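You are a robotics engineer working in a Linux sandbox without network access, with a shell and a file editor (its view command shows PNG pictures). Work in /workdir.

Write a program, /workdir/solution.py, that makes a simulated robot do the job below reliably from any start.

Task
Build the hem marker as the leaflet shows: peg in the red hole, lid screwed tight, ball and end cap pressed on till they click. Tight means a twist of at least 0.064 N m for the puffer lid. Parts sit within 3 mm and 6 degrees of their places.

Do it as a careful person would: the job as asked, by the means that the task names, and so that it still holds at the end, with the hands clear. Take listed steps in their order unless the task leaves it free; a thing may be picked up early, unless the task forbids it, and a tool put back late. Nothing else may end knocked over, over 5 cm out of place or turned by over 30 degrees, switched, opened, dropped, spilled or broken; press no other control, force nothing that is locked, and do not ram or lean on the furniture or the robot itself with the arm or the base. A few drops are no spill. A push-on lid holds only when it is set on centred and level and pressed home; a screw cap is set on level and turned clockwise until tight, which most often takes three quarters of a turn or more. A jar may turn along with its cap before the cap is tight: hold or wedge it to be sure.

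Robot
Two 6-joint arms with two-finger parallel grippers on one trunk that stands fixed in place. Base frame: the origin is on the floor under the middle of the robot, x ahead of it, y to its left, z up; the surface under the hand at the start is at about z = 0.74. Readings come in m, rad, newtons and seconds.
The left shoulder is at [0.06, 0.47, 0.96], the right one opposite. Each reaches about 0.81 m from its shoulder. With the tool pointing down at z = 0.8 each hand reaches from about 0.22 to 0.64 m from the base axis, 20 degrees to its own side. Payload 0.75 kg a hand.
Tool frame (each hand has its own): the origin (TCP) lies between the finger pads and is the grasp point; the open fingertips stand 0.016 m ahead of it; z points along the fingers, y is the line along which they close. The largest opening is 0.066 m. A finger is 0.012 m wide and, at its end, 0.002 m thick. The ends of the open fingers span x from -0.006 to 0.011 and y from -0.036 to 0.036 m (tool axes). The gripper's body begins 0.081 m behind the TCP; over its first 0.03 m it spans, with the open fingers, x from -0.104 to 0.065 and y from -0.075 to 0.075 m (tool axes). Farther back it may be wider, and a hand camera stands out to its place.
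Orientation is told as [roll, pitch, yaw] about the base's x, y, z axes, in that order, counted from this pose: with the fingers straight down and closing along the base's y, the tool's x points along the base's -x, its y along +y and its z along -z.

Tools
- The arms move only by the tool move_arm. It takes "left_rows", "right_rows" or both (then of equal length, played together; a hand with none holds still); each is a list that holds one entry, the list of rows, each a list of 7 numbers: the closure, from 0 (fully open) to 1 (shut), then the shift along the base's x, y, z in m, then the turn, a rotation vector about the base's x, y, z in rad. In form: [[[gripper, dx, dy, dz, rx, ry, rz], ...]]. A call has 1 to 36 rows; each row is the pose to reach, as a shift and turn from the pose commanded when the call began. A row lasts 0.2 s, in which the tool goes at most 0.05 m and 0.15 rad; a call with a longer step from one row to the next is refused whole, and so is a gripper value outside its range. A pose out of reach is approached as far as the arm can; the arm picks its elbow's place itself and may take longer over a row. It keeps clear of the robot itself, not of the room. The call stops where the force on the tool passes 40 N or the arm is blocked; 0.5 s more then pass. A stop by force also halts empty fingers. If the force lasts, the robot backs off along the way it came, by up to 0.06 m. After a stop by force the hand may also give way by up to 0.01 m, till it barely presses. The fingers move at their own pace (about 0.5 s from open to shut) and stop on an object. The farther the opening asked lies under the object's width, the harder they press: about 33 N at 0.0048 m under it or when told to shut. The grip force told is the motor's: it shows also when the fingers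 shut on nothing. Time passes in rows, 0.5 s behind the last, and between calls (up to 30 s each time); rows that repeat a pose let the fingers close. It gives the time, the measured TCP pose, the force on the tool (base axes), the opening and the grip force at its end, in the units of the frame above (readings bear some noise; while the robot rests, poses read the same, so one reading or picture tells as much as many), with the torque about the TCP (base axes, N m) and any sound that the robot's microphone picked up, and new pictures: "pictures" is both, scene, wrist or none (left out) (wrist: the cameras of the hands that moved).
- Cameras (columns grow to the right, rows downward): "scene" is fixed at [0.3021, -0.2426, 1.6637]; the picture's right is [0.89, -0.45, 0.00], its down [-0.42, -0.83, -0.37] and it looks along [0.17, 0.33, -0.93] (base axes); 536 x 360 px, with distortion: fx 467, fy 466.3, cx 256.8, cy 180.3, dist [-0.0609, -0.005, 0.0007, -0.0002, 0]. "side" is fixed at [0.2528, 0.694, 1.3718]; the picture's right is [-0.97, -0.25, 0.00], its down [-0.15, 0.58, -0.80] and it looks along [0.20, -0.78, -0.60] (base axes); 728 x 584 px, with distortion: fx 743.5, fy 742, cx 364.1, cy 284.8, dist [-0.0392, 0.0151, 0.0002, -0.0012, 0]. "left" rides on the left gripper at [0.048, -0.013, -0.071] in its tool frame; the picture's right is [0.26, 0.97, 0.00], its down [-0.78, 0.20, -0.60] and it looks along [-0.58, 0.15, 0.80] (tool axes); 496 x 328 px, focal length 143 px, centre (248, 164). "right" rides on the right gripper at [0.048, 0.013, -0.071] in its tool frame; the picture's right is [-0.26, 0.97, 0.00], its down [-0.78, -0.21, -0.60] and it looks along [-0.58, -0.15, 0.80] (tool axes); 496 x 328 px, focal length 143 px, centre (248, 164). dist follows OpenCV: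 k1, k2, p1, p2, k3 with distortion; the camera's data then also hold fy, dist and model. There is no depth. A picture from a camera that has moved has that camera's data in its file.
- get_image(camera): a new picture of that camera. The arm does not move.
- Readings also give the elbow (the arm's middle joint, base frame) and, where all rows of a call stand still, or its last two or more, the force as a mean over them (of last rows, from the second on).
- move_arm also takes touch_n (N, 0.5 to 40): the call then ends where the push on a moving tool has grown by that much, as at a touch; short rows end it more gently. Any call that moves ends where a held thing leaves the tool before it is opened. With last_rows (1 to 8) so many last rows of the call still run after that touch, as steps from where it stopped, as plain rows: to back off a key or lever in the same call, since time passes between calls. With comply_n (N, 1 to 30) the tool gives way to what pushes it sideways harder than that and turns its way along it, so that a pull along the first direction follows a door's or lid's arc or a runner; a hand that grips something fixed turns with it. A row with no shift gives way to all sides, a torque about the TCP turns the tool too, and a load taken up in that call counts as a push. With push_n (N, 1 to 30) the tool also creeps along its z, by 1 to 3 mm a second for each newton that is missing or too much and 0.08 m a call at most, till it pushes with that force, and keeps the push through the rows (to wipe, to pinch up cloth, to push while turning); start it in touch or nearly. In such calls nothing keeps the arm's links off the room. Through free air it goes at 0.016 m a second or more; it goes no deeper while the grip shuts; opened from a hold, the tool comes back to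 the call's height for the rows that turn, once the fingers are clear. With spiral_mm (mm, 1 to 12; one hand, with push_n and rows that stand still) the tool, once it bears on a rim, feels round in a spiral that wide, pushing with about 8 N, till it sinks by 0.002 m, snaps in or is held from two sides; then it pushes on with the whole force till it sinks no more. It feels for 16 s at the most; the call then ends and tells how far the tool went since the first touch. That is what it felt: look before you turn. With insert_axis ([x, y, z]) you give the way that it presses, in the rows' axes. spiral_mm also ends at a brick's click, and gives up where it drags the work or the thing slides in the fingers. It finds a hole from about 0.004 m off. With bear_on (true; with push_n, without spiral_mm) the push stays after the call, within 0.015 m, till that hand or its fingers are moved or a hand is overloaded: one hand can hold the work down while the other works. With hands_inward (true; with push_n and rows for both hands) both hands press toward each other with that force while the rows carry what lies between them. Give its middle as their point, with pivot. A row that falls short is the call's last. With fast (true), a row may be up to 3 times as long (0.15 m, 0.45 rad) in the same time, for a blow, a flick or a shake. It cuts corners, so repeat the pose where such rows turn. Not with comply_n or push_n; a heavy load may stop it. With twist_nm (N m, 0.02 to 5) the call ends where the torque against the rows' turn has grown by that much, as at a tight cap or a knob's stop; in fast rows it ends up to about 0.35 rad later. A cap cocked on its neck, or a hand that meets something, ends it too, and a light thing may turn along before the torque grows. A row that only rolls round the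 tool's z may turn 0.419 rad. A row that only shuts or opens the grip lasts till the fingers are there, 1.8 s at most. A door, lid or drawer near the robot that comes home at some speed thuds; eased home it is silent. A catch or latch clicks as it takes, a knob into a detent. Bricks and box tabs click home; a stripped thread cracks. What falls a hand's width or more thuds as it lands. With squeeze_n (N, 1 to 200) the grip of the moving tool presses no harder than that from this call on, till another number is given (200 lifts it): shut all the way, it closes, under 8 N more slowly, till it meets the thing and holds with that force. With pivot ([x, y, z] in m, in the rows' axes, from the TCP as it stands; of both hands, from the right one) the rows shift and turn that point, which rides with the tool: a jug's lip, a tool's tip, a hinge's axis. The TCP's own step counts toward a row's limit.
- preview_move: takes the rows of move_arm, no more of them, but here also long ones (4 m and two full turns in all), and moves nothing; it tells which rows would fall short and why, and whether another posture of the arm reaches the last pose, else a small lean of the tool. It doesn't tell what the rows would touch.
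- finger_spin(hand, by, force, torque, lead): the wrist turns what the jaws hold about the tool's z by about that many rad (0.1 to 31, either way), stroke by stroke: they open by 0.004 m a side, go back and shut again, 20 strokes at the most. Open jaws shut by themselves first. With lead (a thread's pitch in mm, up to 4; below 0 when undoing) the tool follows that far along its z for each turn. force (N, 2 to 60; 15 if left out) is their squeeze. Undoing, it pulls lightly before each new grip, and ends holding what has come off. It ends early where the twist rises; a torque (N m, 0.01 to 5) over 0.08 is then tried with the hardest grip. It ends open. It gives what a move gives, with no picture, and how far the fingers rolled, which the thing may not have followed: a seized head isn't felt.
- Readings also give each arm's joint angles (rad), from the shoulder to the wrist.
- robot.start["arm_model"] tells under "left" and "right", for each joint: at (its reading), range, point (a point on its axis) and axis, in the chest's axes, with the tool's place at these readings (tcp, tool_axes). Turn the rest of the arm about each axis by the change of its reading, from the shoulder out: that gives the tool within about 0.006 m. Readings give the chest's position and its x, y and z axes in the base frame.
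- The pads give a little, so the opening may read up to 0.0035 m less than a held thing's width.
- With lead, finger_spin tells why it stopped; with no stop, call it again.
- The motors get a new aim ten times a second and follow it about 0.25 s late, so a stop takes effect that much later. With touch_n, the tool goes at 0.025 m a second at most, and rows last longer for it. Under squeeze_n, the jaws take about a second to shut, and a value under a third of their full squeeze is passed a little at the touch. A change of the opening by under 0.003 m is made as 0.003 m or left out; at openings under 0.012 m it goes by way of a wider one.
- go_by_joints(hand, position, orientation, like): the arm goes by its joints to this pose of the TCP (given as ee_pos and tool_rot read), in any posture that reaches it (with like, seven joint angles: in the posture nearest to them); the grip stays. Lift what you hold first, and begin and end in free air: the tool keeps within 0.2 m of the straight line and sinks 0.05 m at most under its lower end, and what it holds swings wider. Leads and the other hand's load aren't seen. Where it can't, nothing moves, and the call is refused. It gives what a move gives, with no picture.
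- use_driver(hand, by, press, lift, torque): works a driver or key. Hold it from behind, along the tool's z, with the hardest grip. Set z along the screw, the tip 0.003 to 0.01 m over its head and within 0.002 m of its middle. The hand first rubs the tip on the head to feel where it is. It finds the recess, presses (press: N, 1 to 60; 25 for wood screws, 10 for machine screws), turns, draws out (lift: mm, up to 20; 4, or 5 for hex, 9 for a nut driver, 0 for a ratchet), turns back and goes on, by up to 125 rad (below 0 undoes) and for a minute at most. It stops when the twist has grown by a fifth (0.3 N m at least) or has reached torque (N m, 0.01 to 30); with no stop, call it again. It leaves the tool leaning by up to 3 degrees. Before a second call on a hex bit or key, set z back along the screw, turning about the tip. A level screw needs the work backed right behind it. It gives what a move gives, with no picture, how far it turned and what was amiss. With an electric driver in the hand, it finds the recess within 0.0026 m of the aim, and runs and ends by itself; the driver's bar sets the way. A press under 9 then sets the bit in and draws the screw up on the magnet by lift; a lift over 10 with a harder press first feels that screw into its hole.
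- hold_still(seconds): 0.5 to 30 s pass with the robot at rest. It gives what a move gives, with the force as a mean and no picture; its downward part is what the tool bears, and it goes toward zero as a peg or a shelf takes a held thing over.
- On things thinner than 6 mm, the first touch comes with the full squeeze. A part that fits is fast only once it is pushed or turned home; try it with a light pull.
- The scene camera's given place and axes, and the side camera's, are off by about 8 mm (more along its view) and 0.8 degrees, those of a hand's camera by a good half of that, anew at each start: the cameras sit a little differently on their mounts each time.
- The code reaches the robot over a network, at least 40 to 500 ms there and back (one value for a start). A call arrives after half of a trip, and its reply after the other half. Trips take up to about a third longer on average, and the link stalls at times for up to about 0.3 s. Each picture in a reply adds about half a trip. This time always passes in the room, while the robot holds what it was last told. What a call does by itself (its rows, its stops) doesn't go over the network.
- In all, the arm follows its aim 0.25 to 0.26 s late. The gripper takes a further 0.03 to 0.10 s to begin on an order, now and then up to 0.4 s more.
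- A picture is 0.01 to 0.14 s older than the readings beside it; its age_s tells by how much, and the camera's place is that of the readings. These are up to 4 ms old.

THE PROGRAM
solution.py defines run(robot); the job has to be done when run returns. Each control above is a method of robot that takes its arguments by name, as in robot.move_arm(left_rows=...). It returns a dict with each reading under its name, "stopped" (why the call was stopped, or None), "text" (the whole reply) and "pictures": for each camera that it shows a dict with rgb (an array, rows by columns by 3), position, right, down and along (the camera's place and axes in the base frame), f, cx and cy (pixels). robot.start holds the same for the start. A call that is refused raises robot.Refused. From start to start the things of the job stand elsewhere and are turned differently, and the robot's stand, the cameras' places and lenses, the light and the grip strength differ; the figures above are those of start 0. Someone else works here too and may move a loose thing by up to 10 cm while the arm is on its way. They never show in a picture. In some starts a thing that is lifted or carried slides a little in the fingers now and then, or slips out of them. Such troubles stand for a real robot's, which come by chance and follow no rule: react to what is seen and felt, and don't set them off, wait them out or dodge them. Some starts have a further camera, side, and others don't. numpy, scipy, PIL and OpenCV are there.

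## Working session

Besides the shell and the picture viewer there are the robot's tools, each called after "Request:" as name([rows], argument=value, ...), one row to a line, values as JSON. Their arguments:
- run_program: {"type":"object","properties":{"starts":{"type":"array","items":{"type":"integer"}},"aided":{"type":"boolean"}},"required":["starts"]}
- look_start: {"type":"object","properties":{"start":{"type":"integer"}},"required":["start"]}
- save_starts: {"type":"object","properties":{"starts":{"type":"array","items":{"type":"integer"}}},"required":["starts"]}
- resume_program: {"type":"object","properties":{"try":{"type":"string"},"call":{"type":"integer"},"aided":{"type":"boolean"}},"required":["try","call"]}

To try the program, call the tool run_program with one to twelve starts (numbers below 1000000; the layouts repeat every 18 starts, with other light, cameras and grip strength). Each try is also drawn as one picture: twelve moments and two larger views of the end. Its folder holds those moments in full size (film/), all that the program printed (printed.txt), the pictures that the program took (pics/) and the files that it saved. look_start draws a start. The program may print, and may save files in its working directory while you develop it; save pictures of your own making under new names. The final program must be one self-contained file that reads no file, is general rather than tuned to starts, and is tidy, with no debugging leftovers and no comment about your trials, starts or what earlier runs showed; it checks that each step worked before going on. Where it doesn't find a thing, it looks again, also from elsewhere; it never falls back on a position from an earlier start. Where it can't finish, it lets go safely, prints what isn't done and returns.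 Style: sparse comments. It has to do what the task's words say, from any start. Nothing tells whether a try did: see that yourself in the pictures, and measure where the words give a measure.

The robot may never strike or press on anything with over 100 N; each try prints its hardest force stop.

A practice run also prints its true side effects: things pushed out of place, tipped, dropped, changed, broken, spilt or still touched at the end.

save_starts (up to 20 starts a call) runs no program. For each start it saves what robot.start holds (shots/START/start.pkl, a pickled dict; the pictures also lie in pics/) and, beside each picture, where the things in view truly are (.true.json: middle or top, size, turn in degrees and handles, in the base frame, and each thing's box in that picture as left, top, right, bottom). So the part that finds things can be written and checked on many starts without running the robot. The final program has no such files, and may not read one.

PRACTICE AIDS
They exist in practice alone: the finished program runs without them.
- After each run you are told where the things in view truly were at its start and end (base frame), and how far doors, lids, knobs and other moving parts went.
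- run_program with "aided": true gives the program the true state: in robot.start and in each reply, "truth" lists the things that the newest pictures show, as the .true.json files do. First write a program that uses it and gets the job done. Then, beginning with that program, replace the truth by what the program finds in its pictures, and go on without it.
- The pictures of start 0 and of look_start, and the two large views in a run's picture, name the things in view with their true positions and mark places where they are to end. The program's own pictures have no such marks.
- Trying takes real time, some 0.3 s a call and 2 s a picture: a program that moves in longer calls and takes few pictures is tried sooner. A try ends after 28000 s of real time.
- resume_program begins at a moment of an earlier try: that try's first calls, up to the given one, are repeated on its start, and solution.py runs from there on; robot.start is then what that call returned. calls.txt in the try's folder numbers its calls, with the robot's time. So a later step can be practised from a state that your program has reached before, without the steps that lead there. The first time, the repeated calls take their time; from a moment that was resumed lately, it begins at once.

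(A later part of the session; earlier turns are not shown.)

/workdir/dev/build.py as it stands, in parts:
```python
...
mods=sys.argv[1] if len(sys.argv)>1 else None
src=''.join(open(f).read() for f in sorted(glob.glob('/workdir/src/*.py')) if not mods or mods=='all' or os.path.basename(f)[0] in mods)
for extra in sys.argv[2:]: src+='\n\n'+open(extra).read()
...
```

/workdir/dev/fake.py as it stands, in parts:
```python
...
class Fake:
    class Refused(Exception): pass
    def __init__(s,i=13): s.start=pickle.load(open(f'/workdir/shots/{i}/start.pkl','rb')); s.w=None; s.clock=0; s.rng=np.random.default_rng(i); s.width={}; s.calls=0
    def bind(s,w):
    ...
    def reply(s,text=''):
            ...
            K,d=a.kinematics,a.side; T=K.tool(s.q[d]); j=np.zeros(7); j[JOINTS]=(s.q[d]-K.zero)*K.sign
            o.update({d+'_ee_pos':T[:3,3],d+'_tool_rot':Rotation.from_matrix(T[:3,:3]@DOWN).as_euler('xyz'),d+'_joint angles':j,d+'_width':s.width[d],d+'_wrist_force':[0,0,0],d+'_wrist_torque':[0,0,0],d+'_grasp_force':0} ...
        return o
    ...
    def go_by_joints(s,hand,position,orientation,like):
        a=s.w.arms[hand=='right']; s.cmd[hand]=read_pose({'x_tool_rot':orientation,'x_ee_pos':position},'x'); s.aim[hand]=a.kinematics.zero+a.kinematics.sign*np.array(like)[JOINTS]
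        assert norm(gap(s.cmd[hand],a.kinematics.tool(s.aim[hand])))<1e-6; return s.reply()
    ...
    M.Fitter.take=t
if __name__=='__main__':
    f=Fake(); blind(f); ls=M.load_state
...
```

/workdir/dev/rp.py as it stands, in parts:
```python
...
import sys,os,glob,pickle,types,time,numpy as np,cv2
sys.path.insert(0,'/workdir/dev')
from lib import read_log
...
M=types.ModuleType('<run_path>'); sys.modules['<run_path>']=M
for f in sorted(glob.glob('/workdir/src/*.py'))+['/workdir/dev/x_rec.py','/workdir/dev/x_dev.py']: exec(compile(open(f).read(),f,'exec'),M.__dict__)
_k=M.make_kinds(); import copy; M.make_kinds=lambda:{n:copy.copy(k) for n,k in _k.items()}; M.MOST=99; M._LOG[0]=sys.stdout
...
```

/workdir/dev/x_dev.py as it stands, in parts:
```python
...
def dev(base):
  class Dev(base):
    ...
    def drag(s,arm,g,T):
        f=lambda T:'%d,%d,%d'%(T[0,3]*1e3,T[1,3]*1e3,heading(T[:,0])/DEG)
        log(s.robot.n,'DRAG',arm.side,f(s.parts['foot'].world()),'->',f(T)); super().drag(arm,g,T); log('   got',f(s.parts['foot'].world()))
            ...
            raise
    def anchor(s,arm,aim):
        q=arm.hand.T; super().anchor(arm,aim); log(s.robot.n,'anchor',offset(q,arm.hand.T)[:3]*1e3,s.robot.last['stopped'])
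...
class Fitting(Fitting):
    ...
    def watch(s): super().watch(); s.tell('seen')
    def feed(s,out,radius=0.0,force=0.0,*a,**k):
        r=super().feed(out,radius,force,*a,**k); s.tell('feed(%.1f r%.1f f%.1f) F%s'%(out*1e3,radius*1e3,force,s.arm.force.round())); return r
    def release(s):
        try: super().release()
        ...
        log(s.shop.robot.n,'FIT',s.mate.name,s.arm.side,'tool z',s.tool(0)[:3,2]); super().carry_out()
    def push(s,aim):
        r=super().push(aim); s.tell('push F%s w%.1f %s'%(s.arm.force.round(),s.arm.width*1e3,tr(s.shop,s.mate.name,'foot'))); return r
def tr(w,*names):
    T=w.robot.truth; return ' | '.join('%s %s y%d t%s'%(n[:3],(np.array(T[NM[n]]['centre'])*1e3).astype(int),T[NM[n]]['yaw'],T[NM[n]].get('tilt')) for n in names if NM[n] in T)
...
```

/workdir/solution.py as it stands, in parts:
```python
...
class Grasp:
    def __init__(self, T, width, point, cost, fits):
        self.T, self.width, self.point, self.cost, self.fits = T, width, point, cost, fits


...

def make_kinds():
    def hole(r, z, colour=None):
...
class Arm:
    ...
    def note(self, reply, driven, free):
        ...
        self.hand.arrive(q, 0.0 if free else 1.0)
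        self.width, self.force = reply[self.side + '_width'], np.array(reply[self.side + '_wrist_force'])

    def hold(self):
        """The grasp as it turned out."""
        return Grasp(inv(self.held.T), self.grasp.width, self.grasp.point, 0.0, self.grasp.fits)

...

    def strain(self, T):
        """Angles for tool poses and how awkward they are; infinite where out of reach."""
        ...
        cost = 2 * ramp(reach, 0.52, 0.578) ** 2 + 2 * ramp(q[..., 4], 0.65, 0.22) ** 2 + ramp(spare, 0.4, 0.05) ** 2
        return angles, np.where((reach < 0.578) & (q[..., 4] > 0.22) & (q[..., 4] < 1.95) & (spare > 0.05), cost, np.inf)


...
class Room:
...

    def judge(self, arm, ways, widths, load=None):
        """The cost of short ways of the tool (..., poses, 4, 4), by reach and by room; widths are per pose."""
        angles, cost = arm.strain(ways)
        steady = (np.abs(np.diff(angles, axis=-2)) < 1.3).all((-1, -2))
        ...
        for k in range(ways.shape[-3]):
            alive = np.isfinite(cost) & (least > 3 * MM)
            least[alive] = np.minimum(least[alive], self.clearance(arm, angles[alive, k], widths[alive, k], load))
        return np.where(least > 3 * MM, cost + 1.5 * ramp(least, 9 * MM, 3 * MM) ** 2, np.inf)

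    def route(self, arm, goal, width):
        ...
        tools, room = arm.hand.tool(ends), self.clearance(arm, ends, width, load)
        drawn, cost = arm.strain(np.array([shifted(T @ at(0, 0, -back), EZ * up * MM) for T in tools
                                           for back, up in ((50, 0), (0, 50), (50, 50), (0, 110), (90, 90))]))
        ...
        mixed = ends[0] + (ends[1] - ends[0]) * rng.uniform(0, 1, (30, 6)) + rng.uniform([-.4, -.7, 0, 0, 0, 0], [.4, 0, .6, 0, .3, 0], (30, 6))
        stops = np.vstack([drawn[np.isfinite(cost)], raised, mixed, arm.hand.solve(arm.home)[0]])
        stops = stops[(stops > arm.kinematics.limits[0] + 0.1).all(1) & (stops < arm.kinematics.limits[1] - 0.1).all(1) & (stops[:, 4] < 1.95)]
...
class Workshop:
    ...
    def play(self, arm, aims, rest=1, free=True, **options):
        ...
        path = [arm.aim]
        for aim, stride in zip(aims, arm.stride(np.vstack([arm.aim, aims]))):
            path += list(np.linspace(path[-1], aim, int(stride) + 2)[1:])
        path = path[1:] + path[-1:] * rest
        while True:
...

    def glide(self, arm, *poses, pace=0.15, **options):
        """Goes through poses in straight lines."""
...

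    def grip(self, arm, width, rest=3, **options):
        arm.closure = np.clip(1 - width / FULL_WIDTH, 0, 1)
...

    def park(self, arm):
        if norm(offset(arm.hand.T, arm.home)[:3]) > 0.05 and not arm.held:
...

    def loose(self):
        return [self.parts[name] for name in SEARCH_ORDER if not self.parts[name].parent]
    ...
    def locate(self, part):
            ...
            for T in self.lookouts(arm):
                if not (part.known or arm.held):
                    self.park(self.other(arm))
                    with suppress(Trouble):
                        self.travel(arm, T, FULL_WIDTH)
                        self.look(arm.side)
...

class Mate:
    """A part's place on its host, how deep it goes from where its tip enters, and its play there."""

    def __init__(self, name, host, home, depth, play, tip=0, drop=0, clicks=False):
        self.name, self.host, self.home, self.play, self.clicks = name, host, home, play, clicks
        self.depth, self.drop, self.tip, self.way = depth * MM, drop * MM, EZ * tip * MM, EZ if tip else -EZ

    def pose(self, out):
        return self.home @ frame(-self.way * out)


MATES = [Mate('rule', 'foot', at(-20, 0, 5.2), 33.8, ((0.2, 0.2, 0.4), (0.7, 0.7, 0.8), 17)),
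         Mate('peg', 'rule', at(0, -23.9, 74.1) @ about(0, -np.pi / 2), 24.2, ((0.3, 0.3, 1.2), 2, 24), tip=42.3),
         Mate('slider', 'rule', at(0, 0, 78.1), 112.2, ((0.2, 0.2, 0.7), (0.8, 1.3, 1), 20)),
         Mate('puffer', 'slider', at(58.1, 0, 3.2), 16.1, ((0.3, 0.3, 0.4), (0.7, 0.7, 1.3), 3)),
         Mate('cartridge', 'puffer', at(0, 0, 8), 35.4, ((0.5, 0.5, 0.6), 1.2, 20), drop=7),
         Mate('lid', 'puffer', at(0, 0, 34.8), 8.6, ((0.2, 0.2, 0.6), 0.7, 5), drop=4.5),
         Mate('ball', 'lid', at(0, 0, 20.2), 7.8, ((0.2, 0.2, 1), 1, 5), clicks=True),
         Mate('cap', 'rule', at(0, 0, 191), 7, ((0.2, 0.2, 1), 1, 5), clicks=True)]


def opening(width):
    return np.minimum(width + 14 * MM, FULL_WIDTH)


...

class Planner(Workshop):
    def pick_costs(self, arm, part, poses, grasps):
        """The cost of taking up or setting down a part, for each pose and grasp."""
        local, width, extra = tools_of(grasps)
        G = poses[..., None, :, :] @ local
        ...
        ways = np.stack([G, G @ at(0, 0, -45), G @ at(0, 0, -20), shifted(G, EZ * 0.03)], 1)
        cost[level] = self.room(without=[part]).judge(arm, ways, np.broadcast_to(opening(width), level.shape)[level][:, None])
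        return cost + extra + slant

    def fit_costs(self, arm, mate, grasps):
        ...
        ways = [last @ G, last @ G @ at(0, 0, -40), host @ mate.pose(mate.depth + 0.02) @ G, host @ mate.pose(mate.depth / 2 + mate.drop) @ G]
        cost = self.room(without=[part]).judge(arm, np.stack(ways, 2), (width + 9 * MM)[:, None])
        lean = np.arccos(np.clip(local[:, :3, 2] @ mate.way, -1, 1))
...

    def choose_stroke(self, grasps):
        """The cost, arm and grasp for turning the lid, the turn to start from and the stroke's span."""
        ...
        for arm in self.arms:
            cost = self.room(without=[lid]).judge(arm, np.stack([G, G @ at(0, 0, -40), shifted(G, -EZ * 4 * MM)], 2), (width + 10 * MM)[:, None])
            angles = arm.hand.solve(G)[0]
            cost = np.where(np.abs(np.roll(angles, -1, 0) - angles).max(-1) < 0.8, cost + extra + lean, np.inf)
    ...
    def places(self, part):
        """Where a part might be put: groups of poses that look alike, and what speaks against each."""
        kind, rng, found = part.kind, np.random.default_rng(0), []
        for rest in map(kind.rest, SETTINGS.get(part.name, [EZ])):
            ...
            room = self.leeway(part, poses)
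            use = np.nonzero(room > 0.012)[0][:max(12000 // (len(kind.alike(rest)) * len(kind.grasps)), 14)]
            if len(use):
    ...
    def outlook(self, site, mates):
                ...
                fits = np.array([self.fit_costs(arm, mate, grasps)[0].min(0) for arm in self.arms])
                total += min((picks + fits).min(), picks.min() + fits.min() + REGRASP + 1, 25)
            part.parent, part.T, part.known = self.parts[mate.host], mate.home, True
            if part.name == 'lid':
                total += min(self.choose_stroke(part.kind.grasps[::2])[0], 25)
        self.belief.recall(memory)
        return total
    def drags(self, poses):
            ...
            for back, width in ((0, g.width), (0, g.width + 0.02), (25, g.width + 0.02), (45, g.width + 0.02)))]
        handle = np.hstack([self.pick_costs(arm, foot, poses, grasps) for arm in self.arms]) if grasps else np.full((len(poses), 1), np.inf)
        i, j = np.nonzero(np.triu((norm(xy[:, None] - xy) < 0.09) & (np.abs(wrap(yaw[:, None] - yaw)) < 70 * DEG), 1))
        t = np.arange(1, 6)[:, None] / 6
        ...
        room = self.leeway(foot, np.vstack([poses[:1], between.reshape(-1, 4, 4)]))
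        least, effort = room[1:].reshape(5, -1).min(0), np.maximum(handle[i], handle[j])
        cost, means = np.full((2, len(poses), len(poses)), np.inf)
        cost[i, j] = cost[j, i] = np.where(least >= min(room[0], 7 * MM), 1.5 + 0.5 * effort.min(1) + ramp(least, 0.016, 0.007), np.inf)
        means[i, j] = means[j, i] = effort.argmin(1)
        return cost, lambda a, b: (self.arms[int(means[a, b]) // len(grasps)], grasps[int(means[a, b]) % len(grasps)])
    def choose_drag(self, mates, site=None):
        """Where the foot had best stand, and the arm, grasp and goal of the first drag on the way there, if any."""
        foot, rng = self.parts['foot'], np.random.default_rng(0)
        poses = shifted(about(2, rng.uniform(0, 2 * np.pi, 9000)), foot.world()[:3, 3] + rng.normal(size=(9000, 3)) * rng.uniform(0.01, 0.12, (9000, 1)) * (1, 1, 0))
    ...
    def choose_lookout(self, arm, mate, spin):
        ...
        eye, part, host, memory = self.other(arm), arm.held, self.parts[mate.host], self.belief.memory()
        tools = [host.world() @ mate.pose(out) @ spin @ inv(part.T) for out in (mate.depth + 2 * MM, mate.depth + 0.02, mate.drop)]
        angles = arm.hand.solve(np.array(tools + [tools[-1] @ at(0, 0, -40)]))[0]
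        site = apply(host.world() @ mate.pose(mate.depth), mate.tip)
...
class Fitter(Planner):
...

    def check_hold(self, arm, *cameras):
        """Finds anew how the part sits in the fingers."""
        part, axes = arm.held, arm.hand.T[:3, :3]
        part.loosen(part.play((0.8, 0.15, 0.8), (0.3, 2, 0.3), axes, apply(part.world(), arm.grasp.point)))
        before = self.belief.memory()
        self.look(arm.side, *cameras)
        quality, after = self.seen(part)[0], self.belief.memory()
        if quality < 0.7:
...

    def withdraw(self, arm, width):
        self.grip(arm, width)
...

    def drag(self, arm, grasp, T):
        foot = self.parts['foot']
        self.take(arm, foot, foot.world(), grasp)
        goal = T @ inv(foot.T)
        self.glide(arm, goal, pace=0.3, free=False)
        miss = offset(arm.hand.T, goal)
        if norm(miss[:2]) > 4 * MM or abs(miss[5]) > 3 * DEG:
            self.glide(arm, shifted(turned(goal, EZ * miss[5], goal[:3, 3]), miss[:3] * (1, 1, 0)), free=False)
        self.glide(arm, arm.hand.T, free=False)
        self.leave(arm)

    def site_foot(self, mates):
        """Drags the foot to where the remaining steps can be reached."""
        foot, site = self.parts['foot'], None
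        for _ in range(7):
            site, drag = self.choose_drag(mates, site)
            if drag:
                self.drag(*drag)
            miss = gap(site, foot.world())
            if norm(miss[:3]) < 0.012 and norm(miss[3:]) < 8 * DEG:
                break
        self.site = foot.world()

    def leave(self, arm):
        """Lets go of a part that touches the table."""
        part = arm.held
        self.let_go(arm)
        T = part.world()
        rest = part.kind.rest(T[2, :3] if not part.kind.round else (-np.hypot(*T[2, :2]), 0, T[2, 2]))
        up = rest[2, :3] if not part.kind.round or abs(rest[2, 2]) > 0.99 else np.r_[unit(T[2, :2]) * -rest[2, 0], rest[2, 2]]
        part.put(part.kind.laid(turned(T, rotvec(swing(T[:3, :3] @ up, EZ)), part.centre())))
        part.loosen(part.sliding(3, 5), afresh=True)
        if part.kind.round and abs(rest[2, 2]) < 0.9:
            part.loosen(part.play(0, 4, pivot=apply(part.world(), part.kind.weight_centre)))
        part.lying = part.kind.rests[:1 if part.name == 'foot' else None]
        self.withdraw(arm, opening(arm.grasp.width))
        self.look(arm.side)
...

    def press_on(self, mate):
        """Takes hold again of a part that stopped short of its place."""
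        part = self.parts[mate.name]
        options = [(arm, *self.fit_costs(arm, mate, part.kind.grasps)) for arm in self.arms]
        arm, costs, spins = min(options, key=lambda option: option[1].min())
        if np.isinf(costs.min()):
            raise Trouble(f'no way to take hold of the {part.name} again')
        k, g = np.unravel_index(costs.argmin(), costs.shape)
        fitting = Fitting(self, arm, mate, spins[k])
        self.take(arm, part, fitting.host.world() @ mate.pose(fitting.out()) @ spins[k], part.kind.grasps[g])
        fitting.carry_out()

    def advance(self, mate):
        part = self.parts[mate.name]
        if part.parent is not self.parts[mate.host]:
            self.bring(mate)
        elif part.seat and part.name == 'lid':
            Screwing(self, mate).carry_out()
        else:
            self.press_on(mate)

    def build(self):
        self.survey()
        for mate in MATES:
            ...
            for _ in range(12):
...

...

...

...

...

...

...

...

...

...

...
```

```bash
cd /workdir; cp -r src /tmp/src_023; cat dev/ed.py; cat > /tmp/e1.py <<'EOF'
import sys; sys.path.insert(0,'/workdir/dev'); from ed import *
B,F,G,H,I,J,K=['/workdir/src/'+n+'.py' for n in ('b_shapes','f_arm','g_planning','h_workshop','i_choices','j_skills','k_fitting')]
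# ---- margins become steep costs
sub(B,'''    def __init__(self, T, width, point, cost, fits):
        self.T, self.width, self.point, self.cost, self.fits = T, width, point, cost, fits
''','''    def __init__(self, T, width, point, cost, fits=True, caution=7.0):
        self.T, self.width, self.point, self.cost, self.fits, self.caution = T, width, point, cost, fits, caution
''')
sub(B,'''def make_kinds():''','''def make_pokes():
    """Poses of the shut hand that touch the end of a part with the fingertips."""
    tips = np.array([p for p in hand_points(0) if p[2] > 12 * MM])
    for lean, side in [(0, 0)] + [(a * DEG, b * DEG) for a in (20, 40, 58) for b in range(0, 360, 45)]:
        way = np.r_[np.sin(lean) * np.cos(side), np.sin(lean) * np.sin(side), np.cos(lean)]
        point = np.average(tips, axis=0, weights=np.exp(tips @ way / (0.7 * MM)))
        yield Grasp(frame(R=swing(way, EZ)) @ frame(-point), 0.0, np.zeros(3), 0.6 * (1 - way[0]))


def make_kinds():''')
sub(F,"Grasp(inv(self.held.T), self.grasp.width, self.grasp.point, 0.0, self.grasp.fits)","Grasp(inv(self.held.T), self.grasp.width, self.grasp.point, 0.0, self.grasp.fits, 1.0)")
sub(F,"def strain(self, T):","def strain(self, T, caution=7.0):")
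sub(F,'''        return angles, np.where((reach < 0.578) & (q[..., 4] > 0.22) & (q[..., 4] < 1.95) & (spare > 0.05), cost, np.inf)
''','''        risk = np.max([ramp(reach, 0.575, 0.587), ramp(q[..., 4], 0.24, 0.16), ramp(q[..., 4], 1.93, 2.03), ramp(spare, 0.06, 0.02)], axis=0)
        return angles, np.where(risk < 1, cost + caution * risk, np.inf)
''')
sub(F,"self.width, self.force = reply[self.side + '_width'], np.array(reply[self.side + '_wrist_force'])","self.width = reply[self.side + '_width']")
sub(G,"def judge(self, arm, ways, widths, load=None):","def judge(self, arm, ways, widths, caution):")
sub(G,"angles, cost = arm.strain(ways)","angles, cost = arm.strain(ways, caution)")
sub(G,"(least > 3 * MM)\n","(least > 0.5 * MM)\n")
sub(G,"widths[alive, k], load))","widths[alive, k]))")
sub(G,"return np.where(least > 3 * MM, cost + 1.5 * ramp(least, 9 * MM, 3 * MM) ** 2, np.inf)",
      "return np.where(least > 0.5 * MM, cost + 1.5 * ramp(least, 9 * MM, 3 * MM) ** 2 + caution * ramp(least, 3.3 * MM, 0.5 * MM), np.inf)")
sub(G,'''        drawn, cost = arm.strain(''','''        if room[1] < -3 * MM:
            raise Trouble(f'no room for the {arm.side} hand')
        drawn, cost = arm.strain(''')
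sub(G,"drawn[np.isfinite(cost)]","drawn[cost < 5]")
# ---- motion guards
sub(H,'''        for aim, stride in zip(aims, arm.stride(np.vstack([arm.aim, aims]))):
            path += list(np.linspace(path[-1], aim, int(stride) + 2)[1:])
''','''        for aim in aims:
            steps = 1
            while arm.stride(np.linspace(path[-1], aim, steps + 1)).max() > 1:
                steps += 1
            path += list(np.linspace(path[-1], aim, steps + 1)[1:])
''')
cut(H,"    def glide(self","    def grip(self",'''    def glide(self, arm, T, pace=0.15, **options):
        """Goes to a pose in a straight line."""
        line = np.vstack([arm.hand.angles, arm.hand.follow([blend(arm.hand.T, T, t) for t in np.linspace(0, 1, 7)[1:]])])
        lo, hi = arm.kinematics.limits + arm.hand.fault[:6]
        if np.abs(np.diff(line, axis=0)).max() > 0.7 or (np.abs(line.clip(lo, hi) - line) > 0.05).any():
            raise Trouble(f'no straight way for the {arm.side} arm')
        return self.follow(arm, arm.eased(line, pace), **options)

''')
sub(H,'''    def loose(self):''','''    def verify(self, part, play, *cameras):
        """Looks at a part and, unless it fits well, searches a wider play for it; returns how well it fits."""
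        before = self.belief.memory()
        self.look(*cameras)
        quality, after = self.seen(part)[0], self.belief.memory()
        if quality < 0.7:
            self.belief.recall(before)
            hunt(self.views, part, play)
            part.loosen(play / 5)
            self.refit()
            if self.seen(part)[0] > quality + 0.1:
                return self.seen(part)[0]
            self.belief.recall(after)
        return quality

    def loose(self):''')
sub(H,'''                if not (part.known or arm.held):
                    self.park(self.other(arm))
                    with suppress(Trouble):
''','''                if not (part.known or arm.held) and self.room().clearance(arm, arm.hand.solve(T[None])[0], FULL_WIDTH) > 0.01:
                    with suppress(Trouble):
                        self.park(self.other(arm))
''')
# ---- choices
cut(I,"class Mate:","def opening(",'''class Mate:
    """A part's place on its host, how deep it goes from where its tip enters, and how it slumps and plays there."""

    def __init__(self, name, host, home, depth, play, tip=0, drop=0, slump=(0, 0, 0), clicks=False):
        self.name, self.host, self.home, self.play, self.clicks = name, host, home, play, clicks
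        self.depth, self.drop, self.tip, self.way = depth * MM, drop * MM, EZ * tip * MM, EZ if tip else -EZ
        self.slump = turned(np.eye(4), np.array(slump) * DEG, apply(home, EZ * play[2] * MM))

    def pose(self, out):
        return self.home @ frame(-self.way * out)


MATES = [Mate('rule', 'foot', at(-20, 0, 5.2), 33.8, ((0.2, 0.2, 0.4), (0.7, 0.7, 0.8), 17)),
         Mate('peg', 'rule', at(0, -23.9, 74.1) @ about(0, -np.pi / 2), 24.2, ((0.3, 0.3, 1.2), 2, 24), tip=42.3, slump=(4.5, 0, 0)),
         Mate('slider', 'rule', at(0, 0, 78.1), 112.2, ((0.2, 0.2, 0.7), (0.8, 1, 1), 20), slump=(0, 1, 0)),
         Mate('puffer', 'slider', at(58.1, 0, 3.2), 16.1, ((0.3, 0.3, 0.4), (0.7, 0.7, 1.3), 3)),
         Mate('cartridge', 'puffer', at(0, 0, 8), 35.4, ((0.5, 0.5, 0.6), 1.2, 20), drop=7),
         Mate('lid', 'puffer', at(0, 0, 34.8), 8.6, ((0.2, 0.2, 0.6), 0.7, 5), drop=4.5),
         Mate('ball', 'lid', at(0, 0, 20.2), 7.8, ((0.2, 0.2, 1), 1, 5), clicks=True),
         Mate('cap', 'rule', at(0, 0, 191), 7, ((0.2, 0.2, 1), 1, 5), clicks=True)]
PEG, POKES = MATES[1], list(make_pokes())


''')
sub(I,"class Planner(Workshop):\n","class Planner(Workshop):\n    setbacks = 0\n\n")
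sub(I,'''        cost[level] = self.room(without=[part]).judge(arm, ways, np.broadcast_to(opening(width), level.shape)[level][:, None])
''','''        width = np.broadcast_to(opening(width), level.shape)[level][:, None]
        cost[level] = self.room(without=[part]).judge(arm, ways, width, grasps[0].caution)
''')
sub(I,"(width + 9 * MM)[:, None])","(width + 9 * MM)[:, None], grasps[0].caution)")
sub(I,'''    def choose_stroke(self''','''    def choose_touch(self, mate, grasps):
        """The cost, arm, turn and grasp for handling a part in its place."""
        arm, costs, spins = min(((arm, *self.fit_costs(arm, mate, grasps)) for arm in self.arms), key=lambda option: option[1].min())
        k, g = np.unravel_index(costs.argmin(), costs.shape)
        return costs.min(), arm, spins[k], grasps[g]

    def choose_stroke(self''')
sub(I,'''            cost = self.room(without=[lid]).judge(arm, np.stack([G, G @ at(0, 0, -40), shifted(G, -EZ * 4 * MM)], 2), (width + 10 * MM)[:, None])
''','''            ways = np.stack([G, G @ at(0, 0, -40), shifted(G, -EZ * 4 * MM)], 2)
            cost = self.room(without=[lid]).judge(arm, ways, (width + 10 * MM)[:, None], grasps[0].caution)
''')
sub(I,"kind, rng, found = part.kind, np.random.default_rng(0), []","kind, rng, found = part.kind, np.random.default_rng(self.setbacks), []")
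sub(I,"[:max(12000 // (len(kind.alike(rest)) * len(kind.grasps)), 14)]","[:max(12000 // (len(kind.alike(rest)) * len(kind.grasps)), 14) * min(1 + self.setbacks, 3)]")
sub(I,"REGRASP + 1, 25)\n","REGRASP + 1, 60 if mate is mates[0] else 25)\n")
sub(I,'''                total += min(self.choose_stroke(part.kind.grasps[::2])[0], 25)
''','''                total += min(self.choose_stroke(part.kind.grasps[::2])[0], 25) + min(self.choose_touch(PEG, POKES)[0], 25)
''')
sub(I,'''        handle = np.hstack([self.pick_costs(arm, foot, poses, grasps) for arm in self.arms]) if grasps else np.full((len(poses), 1), np.inf)
''','''        if not grasps:
            raise Trouble('no way to take hold of the foot')
        handle = np.hstack([self.pick_costs(arm, foot, poses, grasps) for arm in self.arms]).astype(np.float32)
        angles = np.hstack([arm.hand.solve(poses[:, None] @ tools_of(grasps)[0])[0] for arm in self.arms]).astype(np.float32)
''')
sub(I,'''np.maximum(handle[i], handle[j])
''','''np.maximum(handle[i], handle[j])
        for joint, most in ((3, 1.2), (5, 2.0)):
            effort[np.abs(angles[i, :, joint] - angles[j, :, joint]) > most] = np.inf
''')
sub(I,"foot, rng = self.parts['foot'], np.random.default_rng(0)","foot, rng = self.parts['foot'], np.random.default_rng(self.setbacks)")
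sub(I,'''        tools = [host.world() @ mate.pose(out) @ spin @ inv(part.T) for out in (mate.depth + 2 * MM, mate.depth + 0.02, mate.drop)]
''','''        outs = np.r_[mate.depth + 2 * MM, np.linspace(mate.depth + 0.02, mate.drop, int(mate.depth / 0.016) + 2)]
        tools = [host.world() @ mate.pose(out) @ spin @ inv(part.T) for out in outs]
''')
# ---- skills
cut(J,"    def check_hold(self","    def withdraw(self",'''    def check_hold(self, arm, *cameras):
        """Finds anew how the part sits in the fingers."""
        part, axes = arm.held, arm.hand.T[:3, :3]
        part.loosen(part.play((0.8, 0.15, 0.8), (0.3, 2, 0.3), axes, apply(part.world(), arm.grasp.point)))
        self.verify(part, part.play((10, 0.5, 10), (2, 35, 2), axes, arm.hand.T[:3, 3]), arm.side, *cameras)

''')
cut(J,"    def drag(self","    def leave(self",'''    def drag(self, arm, grasp, T):
        foot = self.parts['foot']
        self.take(arm, foot, foot.world(), grasp)
        goal, hand = T @ inv(foot.T), arm.hand
        try:
            self.glide(arm, goal, pace=0.3, free=False)
            for _ in range(2):
                miss = offset(hand.T, goal)
                if not arm.adrift and (norm(miss[:2]) > 3 * MM or abs(miss[5]) > 3 * DEG):
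                    level = shifted(turned(hand.T, EZ * miss[5], hand.T[:3, 3]), miss[:3] * (1, 1, 0))
                    self.lean(arm, arm.aim + hand.follow([level])[0] - hand.angles)
        finally:
            if arm.held:
                self.relax(arm)
                self.leave(arm)

    def site_foot(self, mates):
        """Drags the foot to where the remaining steps can be reached."""
        foot, site = self.parts['foot'], None
        for _ in range(7):
            site, drag = self.choose_drag(mates, site)
            if not drag:
                break
            self.drag(*drag)
            self.locate(foot)
            if self.outlook(foot.world(), mates) < self.outlook(site, mates) + 1.5:
                break
        self.site = foot.world()

''')
sub(J,'''        part.put(part.kind.laid(turned(T, rotvec(swing(T[:3, :3] @ up, EZ)), part.centre())))
''','''        T = turned(T, rotvec(swing(T[:3, :3] @ up, EZ)), part.centre())
        part.lying = T if (T - part.kind.laid(T))[2, 3] > 8 * MM else part.kind.laid(T)
        part.put(part.lying)
''')
sub(J,"        part.lying = part.kind.rests[:1 if part.name == 'foot' else None]\n","")
sub(H,'''    def park(self, arm):''','''    def lean(self, arm, aim):
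        return self.play(arm, arm.eased([arm.aim, aim], 0.2), 3, False)

    def park(self, arm):''')
cut(J,"    def press_on(self","    def finish(self",'''    def press_on(self, mate):
        """Looks again at a part that stopped short of its place, and takes hold of it anew if need be."""
        part = self.parts[mate.name]
        cost, arm, spin, grasp = self.choose_touch(mate, part.kind.grasps)
        if np.isinf(cost):
            raise Trouble(f'no way to take hold of the {part.name} again')
        fitting = Fitting(self, arm, mate, spin)
        self.park(self.other(arm))
        self.travel(arm, fitting.pose(fitting.out()) @ grasp.T @ at(0, 0, -45), opening(grasp.width))
        if not fitting.inspect():
            self.take(arm, part, fitting.pose(fitting.out()), grasp)
            fitting.carry_out()

    def push_peg(self):
        """Pushes the peg home again: the slider on it works it outwards whenever it is rocked."""
        peg = self.parts['peg']
        cost, arm, spin, poke = self.choose_touch(PEG, POKES)
        if np.isinf(cost):
            raise Trouble('no way to reach the peg')
        fitting = Fitting(self, arm, PEG, spin)

        def tool(out):
            return peg.parent.world() @ PEG.slump @ PEG.pose(out * MM) @ spin @ poke.T

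        self.park(self.other(arm))
        self.travel(arm, tool(30), 0)
        self.look(arm.side)
        self.glide(arm, tool(12), pace=0.25)
        self.look(arm.side)
        for force in (1.5, 2.5, 3.5):
            self.glide(arm, tool(0), free=False)
            self.lean(arm, arm.aim + arm.lead(force * fitting.way(), fitting.tip()))
            self.glide(arm, tool(14))
            peg.loosen(peg.play((0, 0, 1.5), 0, peg.world()[:3, :3]))
            self.look(arm.side)
            if fitting.out() < 1.5 * MM:
                break
        peg.done, peg.rocked = fitting.out() < 2.8 * MM, False
        self.glide(arm, tool(30), pace=0.3)

    def advance(self, mate):
        part, peg = self.parts[mate.name], self.parts['peg']
        if part.done or peg.rocked and not self.holder(part):
            self.push_peg()
        elif part.parent is not self.parts[mate.host]:
            self.bring(mate)
        elif part.seat and part.name == 'lid':
            Screwing(self, mate).carry_out()
        else:
            self.press_on(mate)

    def complete(self, mate):
        part, troubles, self.setbacks = self.parts[mate.name], 0, 0
        for _ in range(40):
            if part.done and not self.parts['peg'].rocked or self.setbacks > 8:
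                break
            try:
                if troubles > 1 and self.holder(part):
                    self.set_down(self.holder(part), mate)
                    troubles = 0
                self.advance(mate)
            except (Trouble, self.robot.Refused) as trouble:
                print(trouble)
                troubles, self.setbacks = troubles + 1, self.setbacks + 1
        return part.done

    def build(self):
        self.survey()
        for mate in MATES:
            if not self.complete(mate):
                break

''')
sub('/workdir/src/e_belief.py',"self.known = self.sure = self.clicked = self.done = False\n        self.seat = None","self.known = self.sure = self.clicked = self.done = self.rocked = False\n        self.seat, self.twists = None, []")
# ---- fitting
sub(K,'''    def tool(self, out):
        return self.host.world() @ self.mate.pose(out) @ self.spin @ inv(self.part.T)
''','''    def pose(self, out):
        return self.host.world() @ self.mate.pose(out) @ self.spin

    def tool(self, out):
        return self.pose(out) @ inv(self.part.T)
''')
cut(K,"    def feed(self","    def approach(self",'''    def feed(self, out, radius, force, rows=32):
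        """Brings the part to a depth on its line, its tip circling and pushing as told."""
        arm, hand, now, k = self.arm, self.arm.hand, self.out(), np.arange(1, rows + 1)
        if arm.adrift:
            self.shop.relax(arm)
        poses = [shifted(blend(hand.T, self.tool(now), onto), self.way() * (now - out) * along) for onto, along in zip(ramp(k, 0, 4), ease(rows))]
        phase = 0.8 * k + self.shop.rng.uniform(0, 2 * np.pi)
        circle = np.c_[np.cos(phase), np.sin(phase)] @ self.part.world()[:3, :2].T * radius * np.sin(np.pi * k / rows)[:, None]
        aims = arm.aims_along(hand.follow(poses) + circle @ arm.sway(self.tip()).T)
        lead = np.outer(ramp(np.r_[0, k], 2, 6), arm.lead(force * self.way(), self.tip()))
        self.shop.play(arm, aims + lead, free=False)

''')
cut(K,"    def sink(self","    def entered(self",'''    def sink(self):
        goal, stalls = self.mate.drop, 0
        while self.out() > goal + 1.5 * MM and stalls < 3:
            before = self.out()
            step = min(before - goal, 0.025 / (1 + stalls))
            self.feed(before - step, (0.6 + 0.5 * stalls) * MM, 1.0 + stalls, 20)
            self.watch()
            stalls += before - self.out() < max(0.3 * step, 1.5 * MM)

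    def press(self):
        shop, arm = self.shop, self.arm
        shop.relax(arm)
        rest = arm.aim
        for force in range(6, 28, 3):
            if shop.lean(arm, rest + arm.lead(force * self.way(), self.tip()))['stopped'] or self.part.clicked:
                break
        if not arm.adrift:
            shop.lean(arm, rest + arm.lead(3 * self.way(), self.tip()))
        shop.relax(arm)
        self.watch()

    def release(self):
        shop, arm, part, left = self.shop, self.arm, self.part, max(self.out(), 0)
        if arm.held:
            shop.relax(arm)
            shop.let_go(arm)
        part.attach(self.host)
        part.known, part.T = True, self.mate.pose(left) @ self.spin
        shop.parts['peg'].rocked |= part.rides_on(shop.parts['slider']) or part.name == 'cap'
        shop.withdraw(arm, arm.grasp.width + 9 * MM)
        if not self.inspect():
            raise Trouble(f'the {part.name} is not home')

    def inspect(self):
        """Sees whether the part that was let go has stayed, and tells whether it is home."""
        part, mate = self.part, self.mate
        left, rest = max(self.out(), 0), mate.drop * (part.name == 'lid')
        part.T = mate.slump @ mate.pose((left + rest) / 2) @ self.spin
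        span, axes = abs(left - rest) / 2 / MM, part.world()[:3, :3]
        part.loosen(part.play((0.4, 0.4, 1.5 + min(span, 5)), mate.play[1], axes, apply(part.world(), EZ * mate.play[2] * MM)), afresh=True)
        if self.shop.verify(part, part.play((1, 1, 4 + span), 3, axes, part.centre()), self.arm.side, *self.eyes) < 0.35:
            part.attach(None)
            part.known, part.lying = False, None
            raise Trouble(f'the {part.name} did not stay in its place')
        if self.out() > rest + 2.5 * MM or mate.clicks and not part.clicked:
            return False
        part.seat, part.done = (mate.slump @ mate.pose(rest) @ self.spin, *mate.play), part.name != 'lid'
        part.rattle(0.3)
        return True

''')
sub(K,"PITCH, SQUEEZE, TWIST = 2.25 * MM, 13, 0.07","PITCH, TWIST = 2.25 * MM, 0.07")
cut(K,"    def stroke(self","def run(robot)",'''    def stroke(self):
        """Grips, turns and lets go, and notes the twist at the end."""
        shop, arm, lid = self.shop, self.arm, self.lid
        shop.look(arm.side)
        shop.glide(arm, self.tool(0), free=False)
        shop.grip(arm, 0, squeeze_n=13 + 5 * (sum(home for _, home in lid.twists) > 3))
        if abs(arm.width + MM - self.grasp.width) > 3 * MM:
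            shop.withdraw(arm, self.wide)
            raise Trouble('the grip on the lid missed')
        reply = self.sweep(self.span, 1.0, twist_nm=2 * self.TWIST)
        left = lid.seat[0][2, 3] - self.mate.home[2, 3]
        down = np.clip(self.PITCH * self.angle() / (2 * np.pi), 0, left)
        lid.T, lid.seat = shifted(lid.T, -EZ * down), (shifted(lid.seat[0], -EZ * down), *lid.seat[1:])
        lid.twists.append((np.inf if reply['stopped'] else reply[arm.side + '_wrist_torque'][2], left - down < 0.1 * MM))
        shop.grip(arm, self.wide, squeeze_n=200)

    def tight(self):
        """Whether the lid is down and has twice needed a twist beyond that of running on."""
        twists, home = np.array(self.lid.twists).T
        running = np.median(twists[(home == 0) & np.isfinite(twists)].tolist() or [np.inf])
        return self.out() < 1.5 * MM and (twists[home > 0] >= running + self.TWIST).sum() >= 2

    def carry_out(self):
        """Makes two strokes; after more, the peg may have crept out too far."""
        shop, arm = self.shop, self.arm
        shop.park(shop.other(arm))
        shop.travel(arm, self.tool(0) @ at(0, 0, -40), self.wide)
        shop.look(arm.side)
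        shop.glide(arm, self.tool(0), free=False)
        shop.parts['peg'].rocked = True
        self.stroke()
        if not self.tight():
            self.sweep(0)
            self.stroke()
        shop.withdraw(arm, self.wide)
        self.lid.done = self.tight()
        if not self.lid.done and sum(home for _, home in self.lid.twists) > 8:
            raise Trouble('the lid does not get tight')


''')
D='/workdir/dev/x_dev.py'
EOF
python3 /tmp/e1.py && python3 dev/build.py all && python3 -m pyflakes solution.py
```

```text
def sub(p,a,b,n=1):
    p='/workdir/'+p; s=open(p).read(); assert a in s,(p,a); open(p,'w').write(s.replace(a,b) if n==0 else s.replace(a,b,n))
def cut(p,a,b,new):
    p='/workdir/'+p; s=open(p).read(); i=s.index(a); j=s.index(b,i) if b else len(s); open(p,'w').write(s[:i]+new+s[j:])Traceback (most recent call last):
  File "/tmp/e1.py", line 4, in <module>
    sub(B,'''    def __init__(self, T, width, point, cost, fits):
    ~~~^^^^^^^^^^^^^^^^^^^^^^^^^^^^^^^^^^^^^^^^^^^^^^^^^^^^^^^^^^
            self.T, self.width, self.point, self.cost, self.fits = T, width, point, cost, fits
            ^^^^^^^^^^^^^^^^^^^^^^^^^^^^^^^^^^^^^^^^^^^^^^^^^^^^^^^^^^^^^^^^^^^^^^^^^^^^^^^^^^
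    ''','''    def __init__(self, T, width, point, cost, fits=True, caution=7.0):
    ^^^^^^^^^^^^^^^^^^^^^^^^^^^^^^^^^^^^^^^^^^^^^^^^^^^^^^^^^^^^^^^^^^^^^^^^^^^^^
            self.T, self.width, self.point, self.cost, self.fits, self.caution = T, width, point, cost, fits, caution
            ^^^^^^^^^^^^^^^^^^^^^^^^^^^^^^^^^^^^^^^^^^^^^^^^^^^^^^^^^^^^^^^^^^^^^^^^^^^^^^^^^^^^^^^^^^^^^^^^^^^^^^^^^
    ''')
    ^^^^
  File "/workdir/dev/ed.py", line 2, in sub
    p='/workdir/'+p; s=open(p).read(); assert a in s,(p,a); open(p,'w').write(s.replace(a,b) if n==0 else s.replace(a,b,n))
                       ~~~~^^^
FileNotFoundError: [Errno 2] No such file or directory: '/workdir//workdir/src/b_shapes.py'
```

```bash
cd /workdir; sed -i "s#'/workdir/src/#'src/#g; s#'/workdir/dev/x_dev.py'#'dev/x_dev.py'#" /tmp/e1.py; python3 /tmp/e1.py && python3 dev/build.py all && python3 -c "
import ast;ast.parse(open('solution.py').read())"; python3 -m pyflakes solution.py
```

```text
2245 lines
python3.13: No module named pyflakes
```

```bash
cd /workdir; cat > /tmp/e2.py <<'EOF'
import sys; sys.path.insert(0,'/workdir/dev'); from ed import *
B,F,G,H,I,J,K=['src/'+n+'.py' for n in ('b_shapes','f_arm','g_planning','h_workshop','i_choices','j_skills','k_fitting')]
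cut(J,"    def bring(self","    def press_on(self",'''    def require(self, cost, what):
        if np.isinf(cost):
            self.site = None
            raise Trouble(f'no way to {what}')

    def fetch(self, mate):
        part, foot = self.parts[mate.name], self.parts['foot']
        self.overview()
        self.locate(foot)
        if norm(gap(self.site, foot.world())[:3]) > 0.015:
            return self.site_foot(mate)
        self.locate(part)
        cost, arm, T, grasp = self.choose_pick(mate)
        self.require(cost, f'take the {part.name}')
        self.pick(arm, part, T, grasp)

    def deliver(self, arm, mate):
        """Takes a held part to its place, or lays it down where it can be taken better."""
        foot = self.parts['foot']
        if not (foot.known and foot.sure):
            self.overview()
            self.locate(foot)
        costs, spins = self.fit_costs(arm, mate, [arm.hold()])
        cost, T = self.choose_place(arm, mate) if costs.min() > REGRASP + 0.5 else (np.inf, None)
        if cost + arm.held.regrasps < costs.min():
            arm.held.regrasps += 1
            return self.put(arm, T)
        self.require(costs.min(), f'go on with the {mate.name}')
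        Fitting(self, arm, mate, spins[costs.argmin()]).carry_out()

''')
sub(J,'''        if np.isinf(cost):
            raise Trouble(f'no way to take hold of the {part.name} again')
''','''        self.require(cost, f'take hold of the {part.name} again')
''')
sub(J,'''        if np.isinf(cost):
            raise Trouble('no way to reach the peg')
''','''        self.require(cost, 'reach the peg')
''')
sub(K,'''        if np.isinf(cost):
            raise Trouble('no way to turn the lid')
''','''        shop.require(cost, 'turn the lid')
''')
sub(J,'''        if part.done or peg.rocked and not self.holder(part):
            self.push_peg()
        elif part.parent is not self.parts[mate.host]:
            self.bring(mate)
''','''        if self.holder(part):
            self.deliver(self.holder(part), mate)
        elif self.site is None:
            self.overview()
            self.site_foot(mate)
        elif peg.rocked:
            self.push_peg()
        elif part.parent is not self.parts[mate.host]:
            self.fetch(mate)
''')
sub(J,'''    def site_foot(self, mates):''','''    def site_foot(self, mate):''')
sub(J,'''        foot, site = self.parts['foot'], None
''','''        foot, mates, site = self.parts['foot'], MATES[MATES.index(mate):], None
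        self.locate(foot)
''')
sub(J,'''            self.drag(*drag)
''','''            self.parts['peg'].rocked |= self.parts['slider'].done
            self.drag(*drag)
''')
sub(J,"for _ in range(40):","for _ in range(50):")
sub('src/e_belief.py',"self.seat, self.twists = None, []","self.seat, self.regrasps, self.twists = None, 0, []")
sub(I,'''                total += min(self.choose_stroke(part.kind.grasps[::2])[0], 25) + min(self.choose_touch(PEG, POKES)[0], 25)
''','''                total += min(self.choose_stroke(part.kind.grasps[::2])[0], 25)
            if mate is next((one for one in mates if one not in MATES[:2])):
                total += min(self.choose_touch(PEG, POKES)[0], 25)
''')
sub('dev/x_dev.py',"    def anchor(s,arm,aim):","""    def push_peg(s):
        n=s.robot.n; super().push_peg(); f=Fitting(s,s.arms[0],PEG,np.eye(4)); log(n,'POKE out %.1f q%.2f'%(f.out()*1e3,s.seen(s.parts['peg'])[0]),s.parts['peg'].done,tr(s,'peg','rule'))
    def lean(s,arm,aim):
        r=super().lean(arm,aim); log(s.robot.n,'   lean',arm.side[0],'F',np.round(r[arm.side+'_wrist_force']),tr(s,*([arm.held.name] if arm.held else ['peg']))); return r
    def anchor(s,arm,aim):""")
cut('dev/x_dev.py',"    def feed(s,out","    def release(s)","""    def feed(s,out,radius,force,*a,**k):
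        super().feed(out,radius,force,*a,**k); s.tell('feed(%.1f r%.1f f%.1f) F%s'%(out*1e3,radius*1e3,force,np.round(s.shop.robot.last[s.arm.side+'_wrist_force'])))
""")
cut('dev/x_dev.py',"    def push(s,aim)","def tr(w","")
EOF
python3 /tmp/e2.py; cat > dev/dry.py <<'EOF'
"""dry run of the whole program on true layouts with an ideal arm: python3 dev/dry.py [-m] [-v] starts…   (-m: someone moves a part)"""
import sys,os,time,pickle,io,contextlib,traceback
sys.path.insert(0,'/workdir/dev')
from rp import *
from truth import truepose, shots_truth
class Fake:
    class Refused(Exception): pass
    def __init__(s,i): s.start=pickle.load(open(f'/workdir/shots/{i}/start.pkl','rb')); s.w=None; s.clock=0; s.n=0; s.rng=np.random.default_rng(i); s.truth={}; s.expect=0; s.pics=0
    def bind(s,w):
        s.w=w; s.q={a.side:a.hand.q.copy() for a in w.arms}; s.cmd={a.side:a.kinematics.tool(a.aim) for a in w.arms}; s.aim={a.side:a.aim for a in w.arms}; s.width={a.side:a.width for a in w.arms}
    def reply(s,text=''):
        o={'clock':s.clock,'stopped':None,'text':text,'pictures':{}}; s.n+=1; lid=s.w.parts['lid']
        tq=0.25 if lid.seat and lid.seat[0][2,3]<0.0352 else 0.05
        for a in s.w.arms:
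            K,d=a.kinematics,a.side; T=K.tool(s.q[d]); j=np.zeros(7); j[JOINTS]=(s.q[d]-K.zero)*K.sign
            o.update({d+'_ee_pos':T[:3,3],d+'_tool_rot':told_pose(T)['orientation'],d+'_joint angles':j,d+'_width':s.width[d],d+'_wrist_force':[0,0,0],d+'_wrist_torque':[0,0,tq],d+'_grasp_force':0})
        s.last=o; return o
    def move_arm(s,left_rows=None,right_rows=None,**kw):
        for a,rows in zip(s.w.arms,(left_rows,right_rows)):
            if rows:
                d=a.side; T0=last=s.cmd[d]; assert 1<=len(rows[0])<=36
                for r in np.array(rows[0]):
                    T=frame(T0[:3,3]+r[1:4],turn(r[4:])@T0[:3,:3]); o=offset(last,T); assert norm(o[:3])<=0.05 and norm(o[3:])<=0.15,o; last=T
                    s.aim[d]=s.aim[d]+wrap(a.kinematics.solve(T)[0]-s.aim[d]); lo,hi=a.band(s.q[d]); s.q[d]=np.clip(s.q[d],s.aim[d]-hi,s.aim[d]-lo); s.clock+=0.2
                s.cmd[d]=T; s.width[d]=0.066*(1-r[0]) if r[0]<1 else max(s.expect-0.001,0)
        return s.reply('click' if s.rng.random()<0.3 else '')
    def go_by_joints(s,hand,position,orientation,like):
        a=s.w.arms[hand=='right']; s.cmd[hand]=read_pose({'x_tool_rot':orientation,'x_ee_pos':position},'x'); s.aim[hand]=a.kinematics.zero+a.kinematics.sign*np.array(like)[JOINTS]
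        return s.reply()
    def get_image(s,camera): return {'pictures':{camera:s.start['pictures'][camera]}}
M.hunt=lambda *a,**k:0.5
M.Fitting=M.Fitting.__mro__[1]; M.Screwing=M.Screwing.__mro__[1]
fs=lambda T:'%d,%d,%d'%(T[0,3]*1e3,T[1,3]*1e3,heading(T[:,0])/DEG)
class Dry(M.Fitter):
    victim=None
    def say(s,t):
        s.out.append(t)
        if '-v' in sys.argv: print(t,flush=True)
    def look(s,*names): s.views=[]; s.outlines=[]; s.robot.pics+=len(names); [setattr(p,'known',True) for p in s.parts.values()]
    def seen(s,p): return 0.9,100
    def survey(s):
        s.ground=Ground(M.Fitter.view(s,'scene')); truth=shots_truth(s.i)
        for n,p in s.parts.items():
            t=truth.get(NM[n]); p.known=p.sure=True
            if t: p.T=truepose(M.__dict__,n,t)
            elif n=='leaflet': p.T=frame((0.68,0,TABLE))
            elif n=='rest': p.T=s.parts['rule'].T@at(0,20,95)@about(0,np.pi/2)
            else: raise RuntimeError('no truth for '+n)
        s.parts['rest'].T=s.parts['rule'].T@at(0,20,95)@about(0,np.pi/2)
        for a in s.arms: s.anchor(a,a.kinematics.solve(a.home)[0]); s.play(a,[a.aim])
        s.say('foot '+fs(s.parts['foot'].T))
    def take(s,arm,part,T,g):
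        rng=s.robot.rng; s.robot.expect=g.width
        if part.name==s.victim:
            s.victim=None; c=part.centre()
            for _ in range(300):
                a=rng.uniform(0,7); P=shifted(turned(part.T,EZ*rng.uniform(-.6,.6),c),rng.uniform(0.04,0.1)*np.r_[np.cos(a),np.sin(a),0])
                if s.leeway(part,P[None])[0]>0.008: part.T=part.kind.laid(P); s.say('MOVED(%s)'%fs(P)); raise Trouble('moved')
        s.say('%s%s%d'%(part.name[:3]+':' ,arm.side[0].upper(),round(np.arccos(-(T@g.T)[2,2])/DEG))); super().take(arm,part,T,g)
        if part.name!='foot': part.move(part.play((0.8,0.15,0.8),(0.3,1.5,0.3),arm.hand.T[:3,:3],apply(part.world(),g.point))@rng.normal(size=6))
    def drag(s,arm,g,T):
        rng=s.robot.rng; super().drag(arm,g,T); f=s.parts['foot']; f.move(f.sliding(2,1.5)@rng.normal(size=6)); s.say('>'+fs(f.T))
    def put(s,arm,T): s.say('put'); super().put(arm,T)
    def choose_lookout(s,*a):
        if '-l' in sys.argv:
            T=super().choose_lookout(*a)
            if T is None: s.say('NOEYE')
            return T
    def choose_touch(s,*a):
        r=super().choose_touch(*a); s.touch=r; return r
    def push_peg(s):
        s.robot.expect=0; super().push_peg(); t='poke%s%.0f'%(s.touch[1].side[0].upper(),s.touch[0])
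        if t!=s.__dict__.get('lastpoke'): s.say(t)
        s.lastpoke=t; s.robot.expect=0.03
    def choose_stroke(s,*a):
        r=super().choose_stroke(*a); s.strokes=r; return r
    def fit_costs(s,arm,mate,g):
        r=super().fit_costs(arm,mate,g)
        if len(g)==1 and np.isfinite(r[0].min()): s.say('(%.1f)'%r[0].min())
        return r
    def advance(s,mate):
        try: super().advance(mate)
        except Trouble as t: s.say('!'+str(t)+'!'); raise
        if mate.name=='lid' and s.parts['lid'].done and s.parts['peg'].rocked: s.say('turn%s%.1f/%d'%(s.strokes[1].side[0].upper(),s.strokes[0],s.strokes[4]/DEG))
def make(i,seed=0):
    r=Fake(i); r.rng=np.random.default_rng(i+1000*seed); w=Dry(r); w.i=i; w.out=[]; r.bind(w); return w
if __name__=='__main__':
  for a in [a for a in sys.argv[1:] if a[0]!='-']:
    i,seed=(list(map(int,a.split(':')))+[0])[:2]; t=time.process_time(); w=make(i,seed)
    for p in w.parts.values():
        for g in p.kind.grasps: g.cost=g.__dict__.setdefault('c0',g.cost)
    if seed: w.victim=w.robot.rng.choice(['foot','peg','slider','puffer','cartridge','lid','ball','cap'])
    with contextlib.redirect_stdout(sys.stdout if '-v' in sys.argv else io.StringIO()):
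        try: w.build(); w.finish()
        except Exception: w.out.append(traceback.format_exc()[-600:])
    print(a,'OK' if all(w.parts[m.name].done for m in MATES) else 'FAIL',' '.join(w.out),'| calls',w.robot.n,'pics',w.robot.pics,'%.0fs'%(time.process_time()-t),flush=True)
EOF
ls shots; grep -n "def truepose" -A22 dev/truth.py; grep -n "def shots_truth" -A8 dev/*.py; cd dev; python3 dry.py 7
```

```text
0
1
10
11
12
13
14
15
16
17
2
3
4
5
6
7
8
9
25:def truepose(G,n,t):
26-    turn,frame=G['turn'],G['frame']; R=turn([0,0,np.radians(t['yaw'])])
27-    if n in('leaflet','rest'): R=R@turn([0,0,np.pi/2])
28-    if n=='rule': R=R@turn([-np.pi/2,0,0])
29-    if n=='ball': R=R@turn([np.pi/2,0,0])@turn([np.radians(20),0,0])
30-    T=frame(np.array(t['centre'])-R@np.array(MID[n])*1e-3,R)
31-    if n=='ball': T=frame(np.array(t['centre'])*[1,1,0]+[0,0,0.7603]-R@np.array([0,0,.031])+R[:,2]*[.006,.006,0],R)
32-    if n not in('rule','ball'): T[2,3]=0.74
33-    return T
dev/truth.py:4:def shots_truth(i):
dev/truth.py-5-    T={}
dev/truth.py-6-    for f in glob.glob(f'/workdir/shots/{i}/pics/*.true.json'):
dev/truth.py-7-        for x in json.load(open(f))['things']: T[x['name']]=x
dev/truth.py-8-    return T
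dev/truth.py-9-def err(part,T):
dev/truth.py-10-    t=T.get(NM[part.name])
dev/truth.py-11-    if t is None: return np.zeros(4)
dev/truth.py-12-    W=part.world(); d=(W[:3,:3]@np.array(MID[part.name])*1e-3+W[:3,3]-t['centre'])*1e3
7 OK foot 479,70,178 rul:L6 (3.2) peg:L48 put peg:L6 (0.9) sli:L48 (0.5) pokeL0 puf:R24 put puf:L12 (0.2) car:L24 (0.9) lid:R48 (0.4) turnL2.7/90 bal:R50 (0.4) cap:R48 (1.9) | calls 303 pics 139 26s
```

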